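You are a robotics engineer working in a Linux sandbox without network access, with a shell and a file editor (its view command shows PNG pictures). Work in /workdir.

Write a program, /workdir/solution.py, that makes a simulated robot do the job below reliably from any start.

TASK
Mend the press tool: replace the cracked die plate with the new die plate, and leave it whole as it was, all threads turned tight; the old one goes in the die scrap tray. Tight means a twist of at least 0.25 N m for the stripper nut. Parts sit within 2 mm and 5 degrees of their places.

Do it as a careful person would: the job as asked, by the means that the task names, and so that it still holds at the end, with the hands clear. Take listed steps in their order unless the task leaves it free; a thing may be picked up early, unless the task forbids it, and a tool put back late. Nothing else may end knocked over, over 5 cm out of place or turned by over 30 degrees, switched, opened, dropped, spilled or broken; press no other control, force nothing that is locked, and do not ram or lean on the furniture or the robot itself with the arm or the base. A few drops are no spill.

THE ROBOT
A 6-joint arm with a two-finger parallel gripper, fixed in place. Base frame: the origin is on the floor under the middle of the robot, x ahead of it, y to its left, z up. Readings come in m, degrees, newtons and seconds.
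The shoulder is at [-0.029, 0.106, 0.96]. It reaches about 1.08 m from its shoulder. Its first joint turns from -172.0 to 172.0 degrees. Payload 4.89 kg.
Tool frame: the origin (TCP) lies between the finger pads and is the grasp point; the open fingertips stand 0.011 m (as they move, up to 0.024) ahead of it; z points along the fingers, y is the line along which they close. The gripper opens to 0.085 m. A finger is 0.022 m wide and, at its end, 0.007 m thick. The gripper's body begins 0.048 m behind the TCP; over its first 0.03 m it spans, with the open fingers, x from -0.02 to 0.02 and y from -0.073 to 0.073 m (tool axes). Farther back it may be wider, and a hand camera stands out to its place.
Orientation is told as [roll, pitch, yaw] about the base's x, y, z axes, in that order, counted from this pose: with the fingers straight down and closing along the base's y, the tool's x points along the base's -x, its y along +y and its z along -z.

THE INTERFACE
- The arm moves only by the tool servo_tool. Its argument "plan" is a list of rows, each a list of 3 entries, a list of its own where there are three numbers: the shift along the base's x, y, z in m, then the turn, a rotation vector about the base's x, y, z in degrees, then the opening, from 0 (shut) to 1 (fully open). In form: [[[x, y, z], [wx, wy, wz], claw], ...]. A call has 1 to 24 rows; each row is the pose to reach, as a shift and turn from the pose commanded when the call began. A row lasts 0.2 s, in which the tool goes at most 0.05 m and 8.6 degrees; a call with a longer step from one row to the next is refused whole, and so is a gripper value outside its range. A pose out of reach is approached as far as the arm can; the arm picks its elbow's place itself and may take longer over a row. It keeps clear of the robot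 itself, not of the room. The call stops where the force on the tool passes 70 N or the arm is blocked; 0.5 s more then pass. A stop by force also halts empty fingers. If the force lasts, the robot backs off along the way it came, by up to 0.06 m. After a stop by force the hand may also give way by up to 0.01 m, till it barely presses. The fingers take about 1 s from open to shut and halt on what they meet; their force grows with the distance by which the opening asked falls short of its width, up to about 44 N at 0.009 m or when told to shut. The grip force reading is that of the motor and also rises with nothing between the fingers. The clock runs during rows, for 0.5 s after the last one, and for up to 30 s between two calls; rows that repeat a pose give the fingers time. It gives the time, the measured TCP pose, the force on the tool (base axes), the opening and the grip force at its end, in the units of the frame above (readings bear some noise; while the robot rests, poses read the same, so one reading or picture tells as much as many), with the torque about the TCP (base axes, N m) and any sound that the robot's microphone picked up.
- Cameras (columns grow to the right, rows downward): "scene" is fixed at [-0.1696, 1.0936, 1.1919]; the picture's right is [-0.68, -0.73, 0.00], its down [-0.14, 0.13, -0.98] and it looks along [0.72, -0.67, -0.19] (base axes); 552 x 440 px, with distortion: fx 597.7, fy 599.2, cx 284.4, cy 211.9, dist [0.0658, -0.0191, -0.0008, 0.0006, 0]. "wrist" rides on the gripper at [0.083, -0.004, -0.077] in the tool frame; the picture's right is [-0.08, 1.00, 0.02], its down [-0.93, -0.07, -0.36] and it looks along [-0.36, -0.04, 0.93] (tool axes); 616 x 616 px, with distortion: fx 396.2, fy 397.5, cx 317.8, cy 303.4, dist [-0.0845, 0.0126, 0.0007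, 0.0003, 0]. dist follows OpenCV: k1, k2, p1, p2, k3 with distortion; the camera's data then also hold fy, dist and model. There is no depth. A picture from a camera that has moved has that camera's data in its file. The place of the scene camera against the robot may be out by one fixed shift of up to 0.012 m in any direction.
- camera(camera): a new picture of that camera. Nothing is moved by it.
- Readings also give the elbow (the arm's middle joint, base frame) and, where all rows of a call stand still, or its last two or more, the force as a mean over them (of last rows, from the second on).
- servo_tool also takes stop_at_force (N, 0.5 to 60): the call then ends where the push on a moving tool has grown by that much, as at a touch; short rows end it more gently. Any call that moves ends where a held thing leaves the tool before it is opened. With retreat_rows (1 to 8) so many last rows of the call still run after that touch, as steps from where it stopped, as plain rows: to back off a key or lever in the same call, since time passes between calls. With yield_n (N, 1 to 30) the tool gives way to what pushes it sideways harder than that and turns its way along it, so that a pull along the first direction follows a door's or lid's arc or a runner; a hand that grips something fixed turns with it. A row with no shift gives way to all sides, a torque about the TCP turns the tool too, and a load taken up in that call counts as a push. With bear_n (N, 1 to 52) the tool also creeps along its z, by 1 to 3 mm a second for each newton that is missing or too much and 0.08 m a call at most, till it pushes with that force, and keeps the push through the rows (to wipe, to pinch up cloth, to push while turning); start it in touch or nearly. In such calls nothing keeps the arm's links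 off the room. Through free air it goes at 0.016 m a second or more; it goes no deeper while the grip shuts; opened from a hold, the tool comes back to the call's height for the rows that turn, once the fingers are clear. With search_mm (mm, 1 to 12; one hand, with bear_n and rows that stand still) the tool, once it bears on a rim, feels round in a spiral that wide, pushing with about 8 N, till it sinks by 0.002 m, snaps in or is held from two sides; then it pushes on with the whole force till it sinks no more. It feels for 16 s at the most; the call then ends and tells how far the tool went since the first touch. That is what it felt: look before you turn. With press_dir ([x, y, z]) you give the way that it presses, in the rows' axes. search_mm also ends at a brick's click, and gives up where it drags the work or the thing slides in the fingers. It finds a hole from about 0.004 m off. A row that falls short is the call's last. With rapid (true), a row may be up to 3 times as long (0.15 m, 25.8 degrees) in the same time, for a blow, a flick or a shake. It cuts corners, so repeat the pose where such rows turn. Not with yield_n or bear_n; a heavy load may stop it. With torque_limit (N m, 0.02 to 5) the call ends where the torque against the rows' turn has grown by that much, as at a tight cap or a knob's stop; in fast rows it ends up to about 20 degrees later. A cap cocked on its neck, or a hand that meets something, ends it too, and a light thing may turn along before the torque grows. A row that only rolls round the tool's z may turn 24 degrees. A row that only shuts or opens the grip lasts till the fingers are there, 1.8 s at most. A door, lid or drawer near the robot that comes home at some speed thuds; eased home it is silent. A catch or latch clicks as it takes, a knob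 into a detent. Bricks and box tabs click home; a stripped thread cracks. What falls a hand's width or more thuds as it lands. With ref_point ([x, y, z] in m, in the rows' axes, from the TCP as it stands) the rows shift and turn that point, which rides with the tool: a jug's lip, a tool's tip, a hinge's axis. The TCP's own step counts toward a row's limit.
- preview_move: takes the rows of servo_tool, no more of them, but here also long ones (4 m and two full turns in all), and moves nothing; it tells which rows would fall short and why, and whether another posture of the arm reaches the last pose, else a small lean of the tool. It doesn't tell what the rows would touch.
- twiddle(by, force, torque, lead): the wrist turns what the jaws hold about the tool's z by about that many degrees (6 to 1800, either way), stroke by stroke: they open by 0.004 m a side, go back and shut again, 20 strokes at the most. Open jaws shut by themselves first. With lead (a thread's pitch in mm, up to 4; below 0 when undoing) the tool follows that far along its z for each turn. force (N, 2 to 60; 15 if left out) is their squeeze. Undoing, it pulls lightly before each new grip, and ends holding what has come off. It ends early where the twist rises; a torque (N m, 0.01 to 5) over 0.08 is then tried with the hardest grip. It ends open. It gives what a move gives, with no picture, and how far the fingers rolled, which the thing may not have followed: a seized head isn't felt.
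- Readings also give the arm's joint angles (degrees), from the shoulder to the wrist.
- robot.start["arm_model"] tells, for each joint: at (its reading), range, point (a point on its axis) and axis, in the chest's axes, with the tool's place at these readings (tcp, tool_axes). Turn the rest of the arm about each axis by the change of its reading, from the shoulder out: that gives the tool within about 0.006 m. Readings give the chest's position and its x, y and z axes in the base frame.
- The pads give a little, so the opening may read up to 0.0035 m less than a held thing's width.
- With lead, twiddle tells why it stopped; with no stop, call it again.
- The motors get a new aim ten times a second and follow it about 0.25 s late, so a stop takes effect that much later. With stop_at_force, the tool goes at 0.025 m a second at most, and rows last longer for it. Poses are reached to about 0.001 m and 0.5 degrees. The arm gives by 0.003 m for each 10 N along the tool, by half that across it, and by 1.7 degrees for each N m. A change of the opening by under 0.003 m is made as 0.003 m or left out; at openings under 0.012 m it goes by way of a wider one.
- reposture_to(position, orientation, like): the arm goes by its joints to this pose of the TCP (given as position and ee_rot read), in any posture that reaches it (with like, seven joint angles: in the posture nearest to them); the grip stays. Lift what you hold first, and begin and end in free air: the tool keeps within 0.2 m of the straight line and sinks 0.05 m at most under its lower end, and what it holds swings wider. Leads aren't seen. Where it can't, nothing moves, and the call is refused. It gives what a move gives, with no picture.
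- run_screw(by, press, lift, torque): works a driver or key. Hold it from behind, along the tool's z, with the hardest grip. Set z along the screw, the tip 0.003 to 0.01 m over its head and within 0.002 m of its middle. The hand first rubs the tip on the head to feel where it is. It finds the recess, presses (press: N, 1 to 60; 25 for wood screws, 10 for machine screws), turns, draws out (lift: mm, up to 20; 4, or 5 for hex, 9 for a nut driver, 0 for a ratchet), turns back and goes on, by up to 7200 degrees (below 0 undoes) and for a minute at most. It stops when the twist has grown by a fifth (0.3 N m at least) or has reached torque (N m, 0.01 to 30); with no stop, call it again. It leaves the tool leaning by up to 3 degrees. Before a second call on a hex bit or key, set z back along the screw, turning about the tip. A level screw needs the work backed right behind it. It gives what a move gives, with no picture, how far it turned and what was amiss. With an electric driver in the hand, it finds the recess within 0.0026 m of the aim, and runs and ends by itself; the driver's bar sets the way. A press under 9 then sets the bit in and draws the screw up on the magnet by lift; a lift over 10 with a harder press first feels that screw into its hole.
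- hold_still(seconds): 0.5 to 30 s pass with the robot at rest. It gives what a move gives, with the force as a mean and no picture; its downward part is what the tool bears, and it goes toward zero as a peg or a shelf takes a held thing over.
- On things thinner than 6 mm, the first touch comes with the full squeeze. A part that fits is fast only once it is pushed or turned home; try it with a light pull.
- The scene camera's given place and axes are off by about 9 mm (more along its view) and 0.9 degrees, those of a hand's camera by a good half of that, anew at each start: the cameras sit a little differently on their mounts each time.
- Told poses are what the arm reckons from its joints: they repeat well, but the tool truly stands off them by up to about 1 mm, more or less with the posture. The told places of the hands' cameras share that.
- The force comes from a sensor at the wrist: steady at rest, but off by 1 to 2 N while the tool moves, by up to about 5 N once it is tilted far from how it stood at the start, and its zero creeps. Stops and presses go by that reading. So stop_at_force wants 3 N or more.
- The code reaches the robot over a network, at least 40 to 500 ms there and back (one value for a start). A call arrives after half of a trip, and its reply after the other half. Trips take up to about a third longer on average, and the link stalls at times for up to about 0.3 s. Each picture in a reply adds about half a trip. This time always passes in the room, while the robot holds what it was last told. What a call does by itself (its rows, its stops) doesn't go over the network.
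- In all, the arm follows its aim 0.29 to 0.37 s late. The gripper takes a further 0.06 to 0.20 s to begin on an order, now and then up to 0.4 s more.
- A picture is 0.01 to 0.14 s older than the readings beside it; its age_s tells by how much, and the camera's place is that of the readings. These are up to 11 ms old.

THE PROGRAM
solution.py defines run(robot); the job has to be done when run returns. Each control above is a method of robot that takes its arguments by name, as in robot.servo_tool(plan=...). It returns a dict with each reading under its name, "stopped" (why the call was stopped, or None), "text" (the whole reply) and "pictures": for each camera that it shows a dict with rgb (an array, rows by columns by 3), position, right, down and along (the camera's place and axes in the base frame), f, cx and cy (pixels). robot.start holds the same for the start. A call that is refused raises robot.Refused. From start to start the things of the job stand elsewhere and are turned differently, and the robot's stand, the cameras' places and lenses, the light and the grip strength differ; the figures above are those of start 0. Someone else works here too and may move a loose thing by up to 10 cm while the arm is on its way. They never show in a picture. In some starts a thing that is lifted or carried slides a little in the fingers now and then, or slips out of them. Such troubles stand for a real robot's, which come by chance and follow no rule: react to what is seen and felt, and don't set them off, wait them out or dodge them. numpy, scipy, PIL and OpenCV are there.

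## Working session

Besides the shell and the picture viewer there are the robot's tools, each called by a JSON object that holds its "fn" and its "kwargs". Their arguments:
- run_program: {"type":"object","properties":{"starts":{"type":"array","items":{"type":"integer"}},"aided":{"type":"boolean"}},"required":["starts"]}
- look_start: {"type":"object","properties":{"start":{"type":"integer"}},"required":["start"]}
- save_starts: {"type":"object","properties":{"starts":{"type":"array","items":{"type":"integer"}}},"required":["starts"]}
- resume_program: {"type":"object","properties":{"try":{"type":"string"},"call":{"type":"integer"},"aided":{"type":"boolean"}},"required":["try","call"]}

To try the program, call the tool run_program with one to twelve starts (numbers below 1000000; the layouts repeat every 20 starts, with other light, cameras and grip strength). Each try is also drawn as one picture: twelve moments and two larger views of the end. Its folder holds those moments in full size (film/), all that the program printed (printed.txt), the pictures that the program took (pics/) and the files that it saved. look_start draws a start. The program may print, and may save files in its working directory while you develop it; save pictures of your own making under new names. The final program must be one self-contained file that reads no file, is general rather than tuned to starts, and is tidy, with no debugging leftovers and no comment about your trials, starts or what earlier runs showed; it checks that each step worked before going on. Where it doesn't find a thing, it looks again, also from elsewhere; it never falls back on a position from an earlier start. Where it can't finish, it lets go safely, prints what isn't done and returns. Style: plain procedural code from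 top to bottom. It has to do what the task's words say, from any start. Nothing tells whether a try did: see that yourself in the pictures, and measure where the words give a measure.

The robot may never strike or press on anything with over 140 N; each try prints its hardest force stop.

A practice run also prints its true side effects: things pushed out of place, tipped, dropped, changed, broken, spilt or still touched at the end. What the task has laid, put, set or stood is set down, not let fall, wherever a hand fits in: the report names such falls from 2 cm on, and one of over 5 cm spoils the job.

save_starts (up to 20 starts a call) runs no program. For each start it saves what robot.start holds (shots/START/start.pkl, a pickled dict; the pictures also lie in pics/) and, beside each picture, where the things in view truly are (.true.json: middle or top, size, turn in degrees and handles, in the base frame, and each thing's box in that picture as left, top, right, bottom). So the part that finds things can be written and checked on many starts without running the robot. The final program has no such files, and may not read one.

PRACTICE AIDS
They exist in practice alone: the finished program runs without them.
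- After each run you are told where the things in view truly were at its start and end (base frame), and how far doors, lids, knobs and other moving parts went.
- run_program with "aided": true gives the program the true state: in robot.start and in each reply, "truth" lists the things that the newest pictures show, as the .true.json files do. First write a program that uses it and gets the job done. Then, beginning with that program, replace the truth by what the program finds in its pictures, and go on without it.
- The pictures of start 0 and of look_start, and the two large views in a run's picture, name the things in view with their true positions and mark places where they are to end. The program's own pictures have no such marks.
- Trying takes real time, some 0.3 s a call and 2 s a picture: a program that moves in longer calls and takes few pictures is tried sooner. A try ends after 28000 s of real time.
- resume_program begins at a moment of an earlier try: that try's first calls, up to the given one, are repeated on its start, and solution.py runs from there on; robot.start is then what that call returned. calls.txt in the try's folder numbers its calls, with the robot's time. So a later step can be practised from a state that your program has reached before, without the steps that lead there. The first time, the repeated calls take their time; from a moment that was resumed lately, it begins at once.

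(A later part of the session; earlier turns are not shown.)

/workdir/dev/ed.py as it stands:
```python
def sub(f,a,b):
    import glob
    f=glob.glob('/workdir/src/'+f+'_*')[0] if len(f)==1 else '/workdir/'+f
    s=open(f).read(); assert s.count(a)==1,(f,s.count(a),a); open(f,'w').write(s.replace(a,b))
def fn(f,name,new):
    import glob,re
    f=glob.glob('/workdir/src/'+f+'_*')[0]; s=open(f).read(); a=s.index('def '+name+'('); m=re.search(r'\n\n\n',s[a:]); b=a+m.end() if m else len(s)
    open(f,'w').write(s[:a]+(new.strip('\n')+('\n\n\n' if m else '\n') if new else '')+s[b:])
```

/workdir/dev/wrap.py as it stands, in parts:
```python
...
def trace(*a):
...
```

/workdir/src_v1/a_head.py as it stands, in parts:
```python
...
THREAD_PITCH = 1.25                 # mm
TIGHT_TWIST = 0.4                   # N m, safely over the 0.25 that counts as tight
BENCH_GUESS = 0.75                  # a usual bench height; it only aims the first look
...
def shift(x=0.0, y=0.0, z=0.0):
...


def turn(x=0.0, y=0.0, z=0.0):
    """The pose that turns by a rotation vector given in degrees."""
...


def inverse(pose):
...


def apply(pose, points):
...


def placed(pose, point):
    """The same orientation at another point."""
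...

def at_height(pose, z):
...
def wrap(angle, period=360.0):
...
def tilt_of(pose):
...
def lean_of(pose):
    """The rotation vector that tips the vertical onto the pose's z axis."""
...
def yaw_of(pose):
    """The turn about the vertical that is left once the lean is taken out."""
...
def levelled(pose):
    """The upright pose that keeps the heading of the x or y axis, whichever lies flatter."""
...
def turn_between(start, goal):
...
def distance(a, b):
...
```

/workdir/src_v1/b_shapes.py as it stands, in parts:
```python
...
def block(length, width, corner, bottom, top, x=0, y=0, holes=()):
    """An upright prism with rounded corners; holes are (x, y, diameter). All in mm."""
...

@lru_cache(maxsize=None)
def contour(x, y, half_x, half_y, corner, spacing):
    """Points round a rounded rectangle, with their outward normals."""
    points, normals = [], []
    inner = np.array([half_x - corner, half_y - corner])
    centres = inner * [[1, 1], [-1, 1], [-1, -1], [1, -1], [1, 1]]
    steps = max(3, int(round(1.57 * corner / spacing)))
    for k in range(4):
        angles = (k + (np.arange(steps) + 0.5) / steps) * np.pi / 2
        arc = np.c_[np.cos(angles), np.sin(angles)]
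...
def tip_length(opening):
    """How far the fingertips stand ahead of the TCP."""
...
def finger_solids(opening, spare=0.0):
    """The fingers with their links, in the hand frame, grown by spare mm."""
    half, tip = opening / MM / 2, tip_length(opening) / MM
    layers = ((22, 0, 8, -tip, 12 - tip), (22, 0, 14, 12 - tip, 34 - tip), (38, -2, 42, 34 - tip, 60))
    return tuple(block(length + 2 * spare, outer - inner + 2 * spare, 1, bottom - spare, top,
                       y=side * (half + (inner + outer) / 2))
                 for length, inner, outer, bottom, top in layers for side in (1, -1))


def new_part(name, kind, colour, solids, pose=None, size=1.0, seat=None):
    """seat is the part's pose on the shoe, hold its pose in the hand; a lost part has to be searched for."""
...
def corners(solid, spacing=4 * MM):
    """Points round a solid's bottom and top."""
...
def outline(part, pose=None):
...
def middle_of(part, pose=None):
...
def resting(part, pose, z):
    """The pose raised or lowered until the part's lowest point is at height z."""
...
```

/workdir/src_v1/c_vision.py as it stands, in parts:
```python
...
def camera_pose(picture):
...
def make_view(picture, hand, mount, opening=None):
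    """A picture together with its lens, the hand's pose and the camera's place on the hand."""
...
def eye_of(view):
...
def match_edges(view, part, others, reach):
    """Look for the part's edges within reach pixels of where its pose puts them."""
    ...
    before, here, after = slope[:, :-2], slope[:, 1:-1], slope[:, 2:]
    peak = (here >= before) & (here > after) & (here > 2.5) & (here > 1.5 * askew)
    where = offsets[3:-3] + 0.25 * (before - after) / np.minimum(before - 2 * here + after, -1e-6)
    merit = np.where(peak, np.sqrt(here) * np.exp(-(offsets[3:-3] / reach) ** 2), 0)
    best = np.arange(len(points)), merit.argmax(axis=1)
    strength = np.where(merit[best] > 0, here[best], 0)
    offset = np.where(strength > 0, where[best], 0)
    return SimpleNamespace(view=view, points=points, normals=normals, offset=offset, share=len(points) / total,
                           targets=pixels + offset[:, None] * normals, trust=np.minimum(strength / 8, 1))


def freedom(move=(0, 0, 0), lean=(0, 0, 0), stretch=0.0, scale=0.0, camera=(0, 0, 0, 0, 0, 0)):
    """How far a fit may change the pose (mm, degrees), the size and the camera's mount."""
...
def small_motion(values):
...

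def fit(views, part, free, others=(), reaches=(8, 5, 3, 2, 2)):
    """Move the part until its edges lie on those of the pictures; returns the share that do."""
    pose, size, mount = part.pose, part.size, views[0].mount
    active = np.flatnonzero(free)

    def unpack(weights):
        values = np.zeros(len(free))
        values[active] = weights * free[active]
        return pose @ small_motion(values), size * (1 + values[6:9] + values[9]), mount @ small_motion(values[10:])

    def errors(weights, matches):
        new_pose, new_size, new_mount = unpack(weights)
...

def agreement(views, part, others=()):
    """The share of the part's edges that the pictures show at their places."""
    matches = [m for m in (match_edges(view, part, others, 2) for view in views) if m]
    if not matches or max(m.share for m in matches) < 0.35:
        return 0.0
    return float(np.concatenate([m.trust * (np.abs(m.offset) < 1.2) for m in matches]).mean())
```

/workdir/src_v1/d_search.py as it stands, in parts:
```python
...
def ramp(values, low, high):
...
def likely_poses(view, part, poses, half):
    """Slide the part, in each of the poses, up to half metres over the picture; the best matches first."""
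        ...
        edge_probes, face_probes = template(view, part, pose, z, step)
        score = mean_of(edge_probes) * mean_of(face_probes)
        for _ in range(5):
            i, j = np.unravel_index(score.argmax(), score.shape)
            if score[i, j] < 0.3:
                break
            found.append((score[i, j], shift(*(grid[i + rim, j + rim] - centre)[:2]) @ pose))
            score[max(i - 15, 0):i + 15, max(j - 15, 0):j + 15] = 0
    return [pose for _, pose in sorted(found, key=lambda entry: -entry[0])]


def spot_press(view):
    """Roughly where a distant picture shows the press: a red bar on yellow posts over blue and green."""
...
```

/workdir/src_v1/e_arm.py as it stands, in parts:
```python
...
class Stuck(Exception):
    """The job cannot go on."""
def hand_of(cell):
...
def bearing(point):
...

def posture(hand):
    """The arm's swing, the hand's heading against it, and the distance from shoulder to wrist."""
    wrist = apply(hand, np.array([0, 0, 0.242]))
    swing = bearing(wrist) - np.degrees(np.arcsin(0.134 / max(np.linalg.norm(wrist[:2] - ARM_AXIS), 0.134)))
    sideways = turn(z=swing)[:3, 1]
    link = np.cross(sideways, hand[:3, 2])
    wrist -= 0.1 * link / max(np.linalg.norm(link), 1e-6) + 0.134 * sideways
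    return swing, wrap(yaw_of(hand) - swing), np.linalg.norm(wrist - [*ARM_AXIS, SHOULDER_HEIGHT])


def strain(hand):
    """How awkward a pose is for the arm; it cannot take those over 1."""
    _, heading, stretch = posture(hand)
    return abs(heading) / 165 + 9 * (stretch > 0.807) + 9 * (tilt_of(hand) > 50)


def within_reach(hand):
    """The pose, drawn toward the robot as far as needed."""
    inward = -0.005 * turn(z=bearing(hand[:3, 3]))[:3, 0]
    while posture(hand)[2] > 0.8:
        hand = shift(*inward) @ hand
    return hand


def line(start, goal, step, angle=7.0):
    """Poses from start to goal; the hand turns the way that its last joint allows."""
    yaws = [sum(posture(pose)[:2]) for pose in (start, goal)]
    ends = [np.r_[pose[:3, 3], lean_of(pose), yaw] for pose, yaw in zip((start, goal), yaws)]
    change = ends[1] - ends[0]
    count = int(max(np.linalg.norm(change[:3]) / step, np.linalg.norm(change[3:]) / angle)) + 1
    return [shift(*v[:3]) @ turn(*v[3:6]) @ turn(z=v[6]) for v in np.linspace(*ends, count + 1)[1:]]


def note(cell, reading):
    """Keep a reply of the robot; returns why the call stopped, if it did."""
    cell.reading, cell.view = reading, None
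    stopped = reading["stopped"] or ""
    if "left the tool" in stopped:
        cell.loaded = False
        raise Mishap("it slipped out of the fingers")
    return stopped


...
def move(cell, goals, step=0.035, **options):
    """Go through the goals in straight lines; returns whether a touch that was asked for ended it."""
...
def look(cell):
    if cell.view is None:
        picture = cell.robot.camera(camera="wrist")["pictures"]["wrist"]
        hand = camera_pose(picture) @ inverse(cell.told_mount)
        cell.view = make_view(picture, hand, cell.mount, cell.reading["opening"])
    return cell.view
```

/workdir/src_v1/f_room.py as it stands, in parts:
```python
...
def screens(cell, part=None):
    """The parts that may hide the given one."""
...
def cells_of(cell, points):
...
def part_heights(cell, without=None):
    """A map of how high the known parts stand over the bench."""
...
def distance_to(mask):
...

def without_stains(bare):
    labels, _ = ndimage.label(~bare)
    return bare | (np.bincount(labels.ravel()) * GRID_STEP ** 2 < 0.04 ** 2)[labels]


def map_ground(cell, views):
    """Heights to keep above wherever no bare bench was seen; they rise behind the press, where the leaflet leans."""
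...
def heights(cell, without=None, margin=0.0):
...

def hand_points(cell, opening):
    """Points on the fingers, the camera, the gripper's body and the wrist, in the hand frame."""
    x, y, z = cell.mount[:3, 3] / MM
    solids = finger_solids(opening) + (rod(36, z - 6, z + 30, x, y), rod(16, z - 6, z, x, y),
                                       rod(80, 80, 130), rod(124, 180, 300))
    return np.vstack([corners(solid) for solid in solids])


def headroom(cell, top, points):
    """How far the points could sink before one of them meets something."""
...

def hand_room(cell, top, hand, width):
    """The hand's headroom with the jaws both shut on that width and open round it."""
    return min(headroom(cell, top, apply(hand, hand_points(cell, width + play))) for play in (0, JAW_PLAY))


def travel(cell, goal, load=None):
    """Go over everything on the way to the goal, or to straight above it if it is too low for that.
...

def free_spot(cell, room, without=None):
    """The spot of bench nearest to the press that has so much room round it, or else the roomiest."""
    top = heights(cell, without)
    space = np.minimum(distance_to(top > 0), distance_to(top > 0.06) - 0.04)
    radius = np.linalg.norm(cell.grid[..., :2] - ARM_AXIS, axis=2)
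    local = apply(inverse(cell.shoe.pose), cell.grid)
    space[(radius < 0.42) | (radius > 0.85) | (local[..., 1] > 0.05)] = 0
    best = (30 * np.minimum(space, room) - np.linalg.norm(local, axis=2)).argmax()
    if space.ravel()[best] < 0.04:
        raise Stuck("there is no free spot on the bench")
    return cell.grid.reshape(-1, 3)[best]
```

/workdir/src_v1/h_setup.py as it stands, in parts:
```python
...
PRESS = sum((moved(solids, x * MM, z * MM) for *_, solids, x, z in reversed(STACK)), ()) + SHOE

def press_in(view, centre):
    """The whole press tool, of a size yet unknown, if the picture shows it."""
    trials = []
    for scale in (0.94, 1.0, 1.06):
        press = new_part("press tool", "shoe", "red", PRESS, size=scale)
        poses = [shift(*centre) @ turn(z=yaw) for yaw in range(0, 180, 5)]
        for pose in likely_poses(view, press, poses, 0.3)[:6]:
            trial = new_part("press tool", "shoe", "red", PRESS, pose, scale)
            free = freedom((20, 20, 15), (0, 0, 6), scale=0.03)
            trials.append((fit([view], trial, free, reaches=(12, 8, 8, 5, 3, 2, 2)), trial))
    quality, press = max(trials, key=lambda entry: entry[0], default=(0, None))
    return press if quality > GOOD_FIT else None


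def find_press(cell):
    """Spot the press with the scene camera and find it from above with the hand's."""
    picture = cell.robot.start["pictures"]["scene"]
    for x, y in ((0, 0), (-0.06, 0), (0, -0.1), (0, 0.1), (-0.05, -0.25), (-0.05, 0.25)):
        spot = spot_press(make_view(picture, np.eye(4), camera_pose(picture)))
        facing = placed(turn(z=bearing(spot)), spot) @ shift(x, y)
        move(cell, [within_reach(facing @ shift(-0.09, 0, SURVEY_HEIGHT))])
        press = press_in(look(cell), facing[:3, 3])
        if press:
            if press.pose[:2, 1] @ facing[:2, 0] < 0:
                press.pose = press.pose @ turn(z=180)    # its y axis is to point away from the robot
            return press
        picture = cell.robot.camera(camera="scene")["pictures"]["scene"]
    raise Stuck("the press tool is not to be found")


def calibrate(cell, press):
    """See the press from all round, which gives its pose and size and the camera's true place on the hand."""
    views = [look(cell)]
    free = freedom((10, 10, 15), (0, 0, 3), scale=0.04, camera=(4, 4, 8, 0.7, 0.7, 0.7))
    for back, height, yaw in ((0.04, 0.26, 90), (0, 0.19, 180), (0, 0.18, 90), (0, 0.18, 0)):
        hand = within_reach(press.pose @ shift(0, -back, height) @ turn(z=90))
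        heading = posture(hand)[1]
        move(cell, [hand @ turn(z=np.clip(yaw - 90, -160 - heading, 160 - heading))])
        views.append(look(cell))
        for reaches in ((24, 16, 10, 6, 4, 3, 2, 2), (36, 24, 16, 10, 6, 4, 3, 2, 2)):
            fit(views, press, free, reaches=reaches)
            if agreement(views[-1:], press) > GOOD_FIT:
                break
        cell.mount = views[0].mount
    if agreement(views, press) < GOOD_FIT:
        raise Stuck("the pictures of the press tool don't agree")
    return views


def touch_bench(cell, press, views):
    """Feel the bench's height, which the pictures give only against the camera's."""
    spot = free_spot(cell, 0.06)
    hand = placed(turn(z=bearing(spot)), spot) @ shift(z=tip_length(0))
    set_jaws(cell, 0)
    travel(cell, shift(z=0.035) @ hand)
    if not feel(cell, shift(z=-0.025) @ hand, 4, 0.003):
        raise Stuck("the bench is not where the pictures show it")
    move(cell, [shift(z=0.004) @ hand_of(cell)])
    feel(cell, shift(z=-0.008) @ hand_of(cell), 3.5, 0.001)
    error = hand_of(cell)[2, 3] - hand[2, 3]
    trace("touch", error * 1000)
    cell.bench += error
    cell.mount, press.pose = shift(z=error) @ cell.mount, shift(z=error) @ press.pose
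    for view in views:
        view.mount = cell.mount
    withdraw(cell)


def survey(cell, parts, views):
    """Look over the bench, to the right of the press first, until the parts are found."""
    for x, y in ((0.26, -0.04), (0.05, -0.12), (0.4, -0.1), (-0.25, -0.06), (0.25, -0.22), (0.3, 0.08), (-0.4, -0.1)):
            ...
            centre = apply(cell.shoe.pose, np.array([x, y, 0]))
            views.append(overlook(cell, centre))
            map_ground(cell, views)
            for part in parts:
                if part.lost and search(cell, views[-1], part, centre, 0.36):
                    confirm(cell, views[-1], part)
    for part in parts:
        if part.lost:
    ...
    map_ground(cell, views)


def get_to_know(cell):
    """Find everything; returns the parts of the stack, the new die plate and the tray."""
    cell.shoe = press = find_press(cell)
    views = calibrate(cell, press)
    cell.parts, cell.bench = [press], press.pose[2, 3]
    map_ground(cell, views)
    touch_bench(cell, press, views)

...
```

View /workdir/dev/m.png

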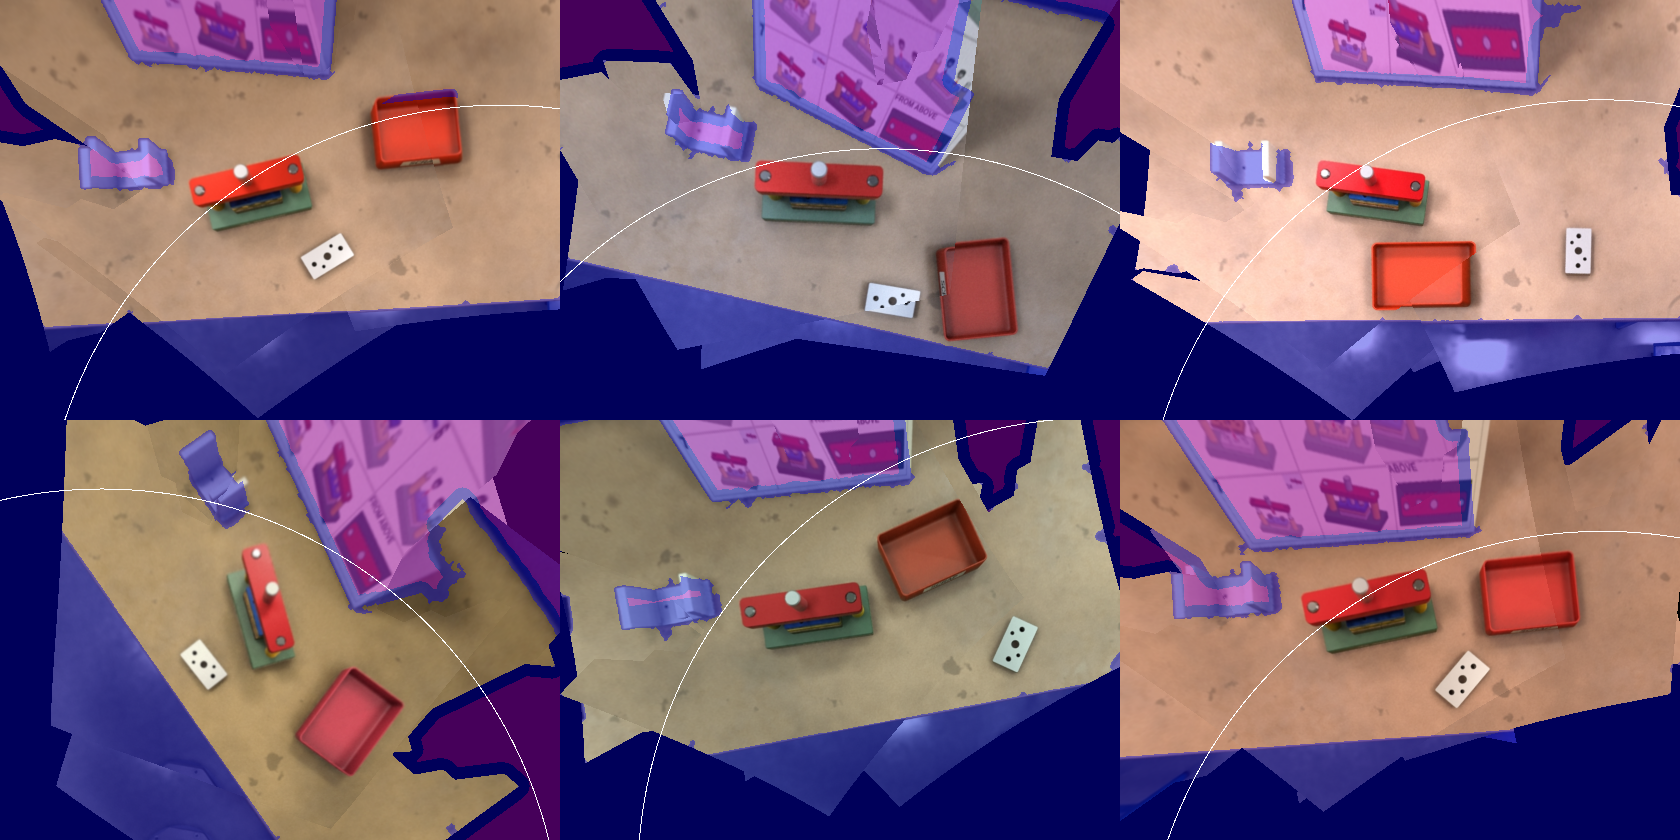

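```bash
cd /workdir && cat > dev/e1.py <<'E'
exec(open('/workdir/dev/ed.py').read())
sub('a','TIGHT_TWIST = 0.4                   #','TIGHT_TWIST = 0.36                  #')
fn('a','lean_of','''
def lean_onto(direction):
    """The rotation vector that tips the vertical onto a unit direction."""
    axis = np.array([-direction[1], direction[0], 0])
    return axis * np.degrees(np.arccos(np.clip(direction[2], -1, 1))) / max(np.linalg.norm(axis), 1e-9)


def tipped(roll, pitch):
    return turn(y=pitch) @ turn(x=roll)
''')
sub('b','''    layers = ((22, 0, 8, -tip, 12 - tip), (22, 0, 14, 12 - tip, 34 - tip), (38, -2, 42, 34 - tip, 60))
    return tuple(block(length + 2 * spare, outer - inner + 2 * spare, 1, bottom - spare, top,
''','''    layers = ((22, 0, 8, 0, 12), (22, 0, 14, 12, 36), (39, -2, 26, 36, 44), (39, -2, 38, 44, 80))
    return tuple(block(length + 2 * spare, outer - inner + 2 * spare, 1, bottom - tip - spare, top - tip,
''')
sub('b','''

@lru_cache(maxsize=None)
def contour''','''
# How a part can rest on a level top, from right way up to upside down, and how it may lean, as (roll, pitch).
RESTS = {"plate": [(0, 0), (0, 90), (0, -90), (0, 180), (90, 0), (-90, 0)],
         "nut": [(0, 0), (0, 90), (0, -90), (0, 180)],
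         "bolster": [(0, 0), (63, 0), (-63, 0), (113, 0), (-113, 0)], "shoe": [(0, 0)], "tray": [(0, 0)]}
LEANS = {"plate": [(roll + face, pitch) for face in (0, 180) for roll, pitch in
                   ((22, 0), (42, 0), (62, 0), (0, 18), (0, 36), (0, 54), (30, 22), (-30, 22))],
         "nut": [(0, 35), (0, 65), (0, 135)],
         "bolster": [(30, 0), (90, 0), (150, 0)] + list(product(range(-150, 181, 30), (18, 36))),
         "shoe": [], "tray": []}


@lru_cache(maxsize=None)
def contour''')
sub('c','strength / 8, 1','strength / 6, 1')
sub('c','''def fit(views, part, free, others=(), reaches=(8, 5, 3, 2, 2)):
    """Move the part until its edges lie on those of the pictures; returns the share that do."""
    pose, size, mount = part.pose, part.size, views[0].mount
''','''def fit(views, part, free, others=(), reaches=(8, 5, 3, 2, 2), axes=shift()):
    """Move the part along and about the axes until its edges lie on those of the pictures; returns how well."""
    pivot = placed(axes, middle_of(part))
    rest, size, mount = inverse(pivot) @ part.pose, part.size, views[0].mount
''')
sub('c','''        return pose @ small_motion(values), size * (1 + values[6:9] + values[9]), mount @ small_motion(values[10:])
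''','''        return (pivot @ small_motion(values) @ rest, size * (1 + values[6:9] + values[9]),
                mount @ small_motion(values[10:]))
''')
fn('c','agreement','''
def agreement(views, part, others=()):
    """The share of the part's edges that the pictures show at their places; 0 if too few are in sight."""
    matches = [m for m in (match_edges(view, part, others, 2.5) for view in views) if m]
    if not matches or max(m.share for m in matches) < (0.18 if part.kind in ("shoe", "tray") else 0.45):
        return 0.0
    return float(np.concatenate([m.trust * ramp(np.abs(m.offset), 2.2, 1.0) for m in matches]).mean())
''')
fn('e','posture','''
def posture(hand):
    """The arm's swing, the hand's heading against it, and where the wrist is from the shoulder."""
    wrist = apply(hand, np.array([0, 0, 0.242]))
    swing = bearing(wrist) - np.degrees(np.arcsin(0.134 / max(np.linalg.norm(wrist[:2] - ARM_AXIS), 0.134)))
    sideways = turn(z=swing)[:3, 1]
    link = np.cross(sideways, hand[:3, 2])
    link /= max(np.linalg.norm(link), 1e-6)
    heading = np.degrees(np.arctan2(-link @ hand[:3, 1], link @ hand[:3, 0]))
    return swing, heading, wrist - 0.1 * link - 0.134 * sideways - [*ARM_AXIS, SHOULDER_HEIGHT]
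''')
fn('e','strain','''
def strain(hand):
    """How awkward a pose is for the arm; it cannot take those over 1."""
    if tilt_of(hand) > 62:
        return 9
    _, heading, wrist = posture(hand)
    too_low = wrist[2] + SHOULDER_HEIGHT < hand[2, 3] + 0.09
    return abs(heading) / 165 + 9 * (too_low or np.linalg.norm(wrist) > 0.807)
''')
sub('e','while posture(hand)[2] > 0.8:','while np.linalg.norm(posture(hand)[2]) > 0.8:')
sub('e','''    yaws = [sum(posture(pose)[:2]) for pose in (start, goal)]
    ends = [np.r_[pose[:3, 3], lean_of(pose), yaw] for pose, yaw in zip((start, goal), yaws)]
''','''    ends = []
    for pose in (start, goal):
        joints = sum(posture(pose)[:2])
        ends.append(np.r_[pose[:3, 3], lean_onto(pose[:3, 2]), joints + wrap(yaw_of(pose) - joints)])
''')
sub('e','cell.loaded = False','cell.load = None')
sub('e','''    return cell.view
''','''    if cell.load:
        cell.load.pose = cell.view.hand @ cell.load.hold
    return cell.view
''')
fn('f','without_stains','''
def without_stains(bare):
    """What is too small or too thin to be a thing counts as bare."""
    labels, _ = ndimage.label(ndimage.binary_opening(~bare, iterations=4))
    return (labels == 0) | (np.bincount(labels.ravel()) * GRID_STEP ** 2 < 0.036 ** 2)[labels]
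''')
fn('f','hand_points','''
@lru_cache(maxsize=None)
def hand_points(opening, x, y, z):
    """Points on the fingers, the camera at x, y, z, the gripper's body and the wrist, in the hand frame."""
    x, y, z = x / MM, y / MM, z / MM
    solids = finger_solids(opening) + (rod(36, z - 6, z + 30, x, y), rod(16, z - 6, z, x, y),
                                       rod(80, 80, 130), rod(124, 180, 300))
    return np.vstack([corners(solid) for solid in solids])
''')
fn('f','hand_room','''
def hand_room(cell, top, hand, width):
    """The hand's headroom with the jaws both shut on that width and open round it."""
    return min(headroom(cell, top, apply(hand, hand_points(width + play, *cell.mount[:3, 3])))
               for play in (0, JAW_PLAY))
''')
fn('f','travel','''
def low_way(cell, top, stops, step):
    """Poses along the stops, each as low as the hand and its load can pass there."""
    points, load, poses = hand_points(cell.reading["opening"], *cell.mount[:3, 3]), cell.load, stops[:1]
    if load:
        points = np.vstack([points] + [outline(load, load.hold @ np.diag([1, k, 1, 1])) for k in (1, 0.5, 0)])
    for stop in stops[1:]:
        poses += line(poses[-1], stop, step, 380 * step)
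    return [shift(z=-headroom(cell, top, apply(pose, points))) @ pose for pose in poses]


def risk(cell, way):
    """How bad a way is for a load: long, high, off the bare bench or out of reach."""
    return sum(gap(a, b) * ((b[2, 3] - cell.bench) ** 2 + cell.ground[tuple(cells_of(cell, b[:3, 3]))]
                            + (strain(b) > 1)) for a, b in zip(way, way[1:]))


def travel(cell, goal):
    """Go over everything on the way to the goal, or to straight above it if it is too low for that.

    A load is carried no higher than it has to be, and rather round things than over them.
    """
    here, top = hand_of(cell), np.maximum(heights(cell, cell.load, 0.01), 0.008) + 0.012
    stops = [here, goal]
    if cell.load:
        detours = [[here, shift(*0.11 * turn(z=yaw_of(end) + angle)[:3, 0]) @ end, goal]
                   for end in stops for angle in range(0, 360, 30)]
        stops = min([stops] + detours, key=lambda option: risk(cell, low_way(cell, top, option, 0.015)))
    poses = low_way(cell, top, stops, 0.006)
    lowest = np.array([pose[2, 3] for pose in poses])
    if not cell.load:
        lowest = np.maximum(lowest, np.linspace(here[2, 3], goal[2, 3], len(poses)))
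    poses = [at_height(pose, z) for pose, z in zip(poses, ndimage.maximum_filter1d(lowest, 9))]
    move(cell, poses[:1] + poses[:-1:3] + poses[-1:] * 2 + [at_height(goal, lowest[-1])], 0.022)
''')
fn('f','free_spot','''
def free_spot(cell, room, without=None):
    """A spot of bench near the press, but not in the way out of it, with so much room or else the most."""
    top = heights(cell, without)
    space = np.minimum(distance_to(top > 0), distance_to(top > 0.06) - 0.04)
    radius = np.linalg.norm(cell.grid[..., :2] - ARM_AXIS, axis=2)
    local = apply(inverse(cell.shoe.pose), cell.grid)
    space[(radius < 0.42) | (radius > 0.9 - room) | (local[..., 1] > 0.05)] = 0
    in_the_way = ramp(np.hypot(local[..., 0], local[..., 1] + 0.08), room + 0.04, room)
    best = (30 * np.minimum(space, room) - np.linalg.norm(local, axis=2) - 0.08 * in_the_way).argmax()
    if space.ravel()[best] < 0.04:
        raise Stuck("there is no free spot on the bench")
    return cell.grid.reshape(-1, 3)[best]
''')
E
python dev/e1.py
cat > src/g_find.py <<'E'
# ---------------------------------------------------------------- finding the parts

GOOD_FIT = 0.65
LOOK_HEIGHT = {"nut": 0.11, "plate": 0.17, "shoe": 0.19, "tray": 0.2, "bolster": 0.22}
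SURVEY_HEIGHT = 0.34
SLIDING = freedom((8, 8, 0), (0, 0, 6))
TUMBLING = freedom((8, 8, 12), (12, 12, 6))
LEVELS = (0, 0.022, 0.05)    # of the bench, the shoe and the stack, on which a fallen part may lie


def look_at(cell, pose, height):
    """A picture from over the pose, with the hand along its x axis."""
    hand = at_height(levelled(pose), cell.bench + height)
    hand = within_reach(min(hand, hand @ turn(z=180), key=lambda option: abs(posture(option)[1])))
    if distance(hand_of(cell), hand) > 0.004 or np.linalg.norm(turn_between(hand_of(cell), hand)) > 3:
        travel(cell, hand)
    return look(cell)


def facing(point):
    """The upright pose at the point whose x axis leads away from the robot."""
    return placed(turn(z=bearing(point)), point)


def overlook(cell, point, height=SURVEY_HEIGHT):
    """A picture from the robot's side with the point about in its middle."""
    return look_at(cell, facing(point) @ shift(x=-0.22 * height), height)


def seat_of(cell, part):
    return cell.shoe.pose @ part.seat


def on_posts(cell, part):
    """Whether the part sits, at any height, on the studs or pillars that it belongs on."""
    if part.seat is None or part.pose is None:
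        return False
    return gap(part.pose, seat_of(cell, part)) < 3 * MM and tilt_of(part.pose) < 10


def set_pose(cell, part, pose):
    """What sits on the shoe goes along with it."""
    for rider in [other for other in cell.parts if part is cell.shoe and on_posts(cell, other)]:
        rider.pose = pose @ inverse(part.pose) @ rider.pose
    part.pose, part.lost = pose, False


def follow(cell, view, part):
    """Check that the part is about where it should be, and correct its pose."""
    trial, others = copy(part), screens(cell, part)
    if part.lost or fit([view], trial, SLIDING, others, (8, 6, 4, 3, 4, 3, 2, 2)) < GOOD_FIT:
        return False
    set_pose(cell, part, trial.pose)
    return True


def laid_down(cell, view, part, top):
    """The pose of rest that looks most like the part's own from the camera."""
    ups = [part.pose[:3, :3] @ tipped(*rest)[2, :3] for rest in RESTS[part.kind]]
    pose = turn(*-lean_onto(max(ups, key=lambda up: up[2]))) @ part.pose
    middle, ray = middle_of(part), middle_of(part) - eye_of(view)
    under = 0 if part.kind in ("shoe", "tray") else top[tuple(cells_of(cell, middle))]
    goal = middle + ray * (middle_of(part, resting(part, pose, cell.bench + under))[2] - middle[2]) / ray[2]
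    return shift(*goal - middle_of(part, pose)) @ pose


def settle(cell, views, part, others, top):
    """Fit the part as resting on what is under it, or as leaning where that is clearly better; returns how well."""
    reaches = (8, 5, 3, 2, 2) if part.kind == "nut" else (14, 9, 6, 4, 3, 2, 2)
    leaning, quality = copy(part), 0
    if LEANS[part.kind]:
        quality = fit(views, leaning, TUMBLING, others, reaches) - 0.06
        if part.kind == "nut":    # it is the same any way round its axis, so its y axis can be laid level
            leaning.pose = leaning.pose @ turn(z=np.degrees(np.arctan2(leaning.pose[2, 1], leaning.pose[2, 0])))
        points = outline(leaning)
        around = tuple(cells_of(cell, np.vstack([points + k * (points - middle_of(leaning)) for k in (-0.5, 0.15)])).T)
        support = max(top[around].max(), cell.ground[around].max(), MM * (part.kind == "bolster"))
        quality *= support > 0 and -0.01 < points[:, 2].min() - cell.bench < support + 0.01
        part.pose = laid_down(cell, views[-1], leaning, top)
    stretch = 0.04 * (part.kind == "tray" and part.lost)
    resting_quality = fit(views, part, SLIDING + freedom(stretch=stretch), others, reaches)
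    if quality > resting_quality:
        part.pose = leaning.pose
    return max(quality, resting_quality)


def sightings(cell, view, part, centre, half, fallen):
    """Copies of the part wherever, within half metres of the centre, the picture seems to show it; best first."""
    others, top, found = screens(cell, part), part_heights(cell, part), []
    attitudes = [(0, 0), (0, 180)][:1 + (part.kind == "plate")]
    if fallen:
        attitudes = [rest for rest in RESTS[part.kind] if min(rest) >= 0] + LEANS[part.kind]
    for attitude in attitudes:
        span = 360 if np.any(np.mod(attitude, 180)) else 1 if part.kind == "nut" else 180
        pose = resting(part, tipped(*attitude), cell.bench)
        poses = [shift(*centre[:2], level) @ turn(z=yaw) @ pose for level in LEVELS[:1 + 2 * fallen]
                 for yaw in range(0, span, 20 if part.kind == "nut" else 8)]
        for pose in likely_poses(view, part, poses, half)[:12 if attitude in RESTS[part.kind] else 4]:
            trial = copy(part)
            trial.pose = pose
            quality = settle(cell, [view], trial, others, top)
            if quality > GOOD_FIT and not any(taken_for(cell, trial, other) for other in others):
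                found.append((quality, trial))
    return [trial for _, trial in sorted(found, key=lambda entry: -entry[0])]


def taken_for(cell, trial, other):
    """Whether a sighting is really that other, known part."""
    offset = middle_of(trial) - middle_of(other)
    return np.linalg.norm(offset[:2]) < 0.008 and offset[2] < 0.006 and other.kind == trial.kind


def search(cell, view, part, centre, half, fallen=False):
    """Look for the part in the picture and check what is found from near by; returns whether it was found."""
    others, top, checked = screens(cell, part), part_heights(cell, part), []
    for sighting in sightings(cell, view, part, centre, half, fallen):
        middle = middle_of(sighting)
        if len(checked) == 2 or any(np.linalg.norm(middle - earlier) < 0.03 for earlier in checked):
            continue
        checked.append(middle)
        near = look_at(cell, shift(*-0.04 * facing(middle)[:3, 0]) @ placed(sighting.pose, middle),
                       LOOK_HEIGHT[part.kind])
        trials = [sighting] + sightings(cell, near, part, middle, 0.04, fallen)[:6]
        qualities = [settle(cell, [view, near], trial, others, top) for trial in trials]
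        best = trials[np.argmax(qualities)]
        trace("near", part.name, np.array(qualities), agreement([near], best, others), best.pose[:3, 3] * 1000, tilt_of(best.pose))
        if min(max(qualities), agreement([near], best, others)) > GOOD_FIT:
            if part.pose is not None and best.pose[:3, 0] @ part.pose[:3, 0] < 0:
                best.pose = best.pose @ turn(z=180)
            set_pose(cell, part, best.pose)
            part.size = best.size
            return True
    return False


def locate(cell, part):
    """Find the part as it lies now, looking ever farther from where it last was."""
    if on_posts(cell, part):
        locate(cell, cell.shoe)
    else:
        look_at(cell, part.pose, LOOK_HEIGHT[part.kind] + 0.05 * part.lost)
    if follow(cell, look(cell), part):
        return
    last = facing(part.pose[:3, 3])
    places = [(0, 0, None), (0, 0, 0.26), (0, 0.12, 0.2), (0, -0.12, 0.2), (0.1, 0, 0.2), (-0.12, 0, 0.2)]
    places += [(x, y, 0.3) for x, y in ((-0.05, 0.28), (-0.05, -0.28), (-0.25, 0), (-0.15, -0.5), (-0.15, 0.5))]
    for x, y, height in places:
        centre = apply(last, np.array([x, y, 0]))
        view = overlook(cell, centre, height) if height else look(cell)
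        if search(cell, view, part, centre, 0.8 * (height or 0.17), bool(LEANS[part.kind])):
            return
    raise Stuck(f"the {part.name} is not to be found")


E
cat > dev/e2.py <<'E'
exec(open('/workdir/dev/ed.py').read())
sub('d','''    return [pose for _, pose in sorted(found, key=lambda entry: -entry[0])]
''','''    best = []
    for _, pose in sorted(found, key=lambda entry: -entry[0])[:200]:
        if sum(gap(pose, better) < 8 * step for better in best) < 2:
            best.append(pose)
    return best
''')
fn('h','press_in','''
def press_in(view, centre, half, scales):
    """The whole press tool, if the picture shows it within half metres of the centre."""
    trials = []
    for scale in scales:
        press = new_part("press tool", "shoe", "red", PRESS, size=scale)
        poses = [shift(*centre) @ turn(z=yaw) for yaw in range(0, 180, 4)]
        for pose in likely_poses(view, press, poses, half)[:6]:
            trial = new_part("press tool", "shoe", "red", PRESS, pose, scale)
            free = freedom((20, 20, 15), (0, 0, 6), scale=0.03 * (len(scales) > 1))
            trials.append((fit([view], trial, free, reaches=(12, 8, 8, 5, 3, 2, 2)), trial))
    quality, press = max(trials, key=lambda entry: entry[0], default=(0, None))
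    trace("press", quality)
    return press if quality > 0.55 else None
''')
fn('h','find_press','''
def calibrate(cell, press):
    """See the press from all round, which gives its pose and size and the camera's true place on the hand.

    Returns the pictures if they agree with one another.
    """
    views, slopes, places = [look(cell)], [], []
    for back, height, yaw in ((0.04, 0.26, 0), (0, 0.19, 90), (0, 0.18, 0), (0, 0.18, -90)):
        hand = within_reach(press.pose @ shift(0, -back, height) @ turn(z=90))
        heading = posture(hand)[1]
        move(cell, [hand @ turn(z=np.clip(yaw, -160 - heading, 160 - heading))])
        views.append(look(cell))
        seen = press_in(views[-1], press.pose[:3, 3], 0.06, press.size[:1])
        if seen:
            slopes.append(np.c_[np.eye(2), -views[-1].hand[:2, :2]])
            places.append(seen.pose[:2, 3])
    if len(places) < 3:
        return None
    x, y, *offset = np.linalg.lstsq(np.vstack(slopes), np.concatenate(places), rcond=None)[0]
    press.pose = placed(press.pose, [x, y, press.pose[2, 3]])
    for view in views:
        view.mount = shift(*offset) @ cell.mount
    free = freedom((10, 10, 15), (0, 0, 3), scale=0.04, camera=(6, 6, 8, 1, 1, 1))
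    fit(views, press, free, reaches=(12, 8, 6, 4, 3, 4, 3, 2, 2))
    if min(agreement([view], press) for view in views) < GOOD_FIT:
        return None
    cell.mount = views[0].mount
    return views


def find_press(cell):
    """Spot the press with the scene camera and measure it with the hand's; returns it and the pictures."""
    for x, y in ((0, 0), (-0.06, 0), (0, -0.1), (0, 0.1), (-0.05, -0.25), (-0.05, 0.25)):
        picture = cell.robot.start["pictures"]["scene"]
        spot = facing(spot_press(make_view(picture, np.eye(4), camera_pose(picture)))) @ shift(x, y)
        move(cell, [within_reach(spot @ shift(-0.09, 0, SURVEY_HEIGHT))])
        press = press_in(look(cell), spot[:3, 3], 0.3, (0.94, 1.0, 1.06))
        if press:
            if press.pose[:2, 1] @ spot[:2, 0] < 0:
                press.pose = press.pose @ turn(z=180)    # its y axis is to point away from the robot
            views = calibrate(cell, press)
            if views:
                return press, views
    raise Stuck("the press tool is not to be found")
''')
s=open('/workdir/src/h_setup.py').read(); a=s.rindex('def calibrate('); b=s.index('def touch_bench'); open('/workdir/src/h_setup.py','w').write(s[:a]+s[b:])
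sub('h','hand = placed(turn(z=bearing(spot)), spot) @ shift(z=tip_length(0))','hand = facing(spot) @ shift(z=tip_length(0))')
sub('h','''            views.append(overlook(cell, centre))
            map_ground(cell, views)
            for part in parts:
                if part.lost and search(cell, views[-1], part, centre, 0.36):
                    confirm(cell, views[-1], part)
''','''            view = overlook(cell, centre)
            views.append(view)
            map_ground(cell, views)
            for part in parts:
                if part.lost and search(cell, view, part, centre, 0.36):
                    views.append(look(cell))
''')
sub('h','''    cell.shoe = press = find_press(cell)
    views = calibrate(cell, press)
    cell.parts, cell.bench = [press], press.pose[2, 3]
''','''    press, views = find_press(cell)
    cell.shoe, cell.parts, cell.bench = press, [press], press.pose[2, 3]
''')
E
python dev/e2.py
```

```text
(no output)
```

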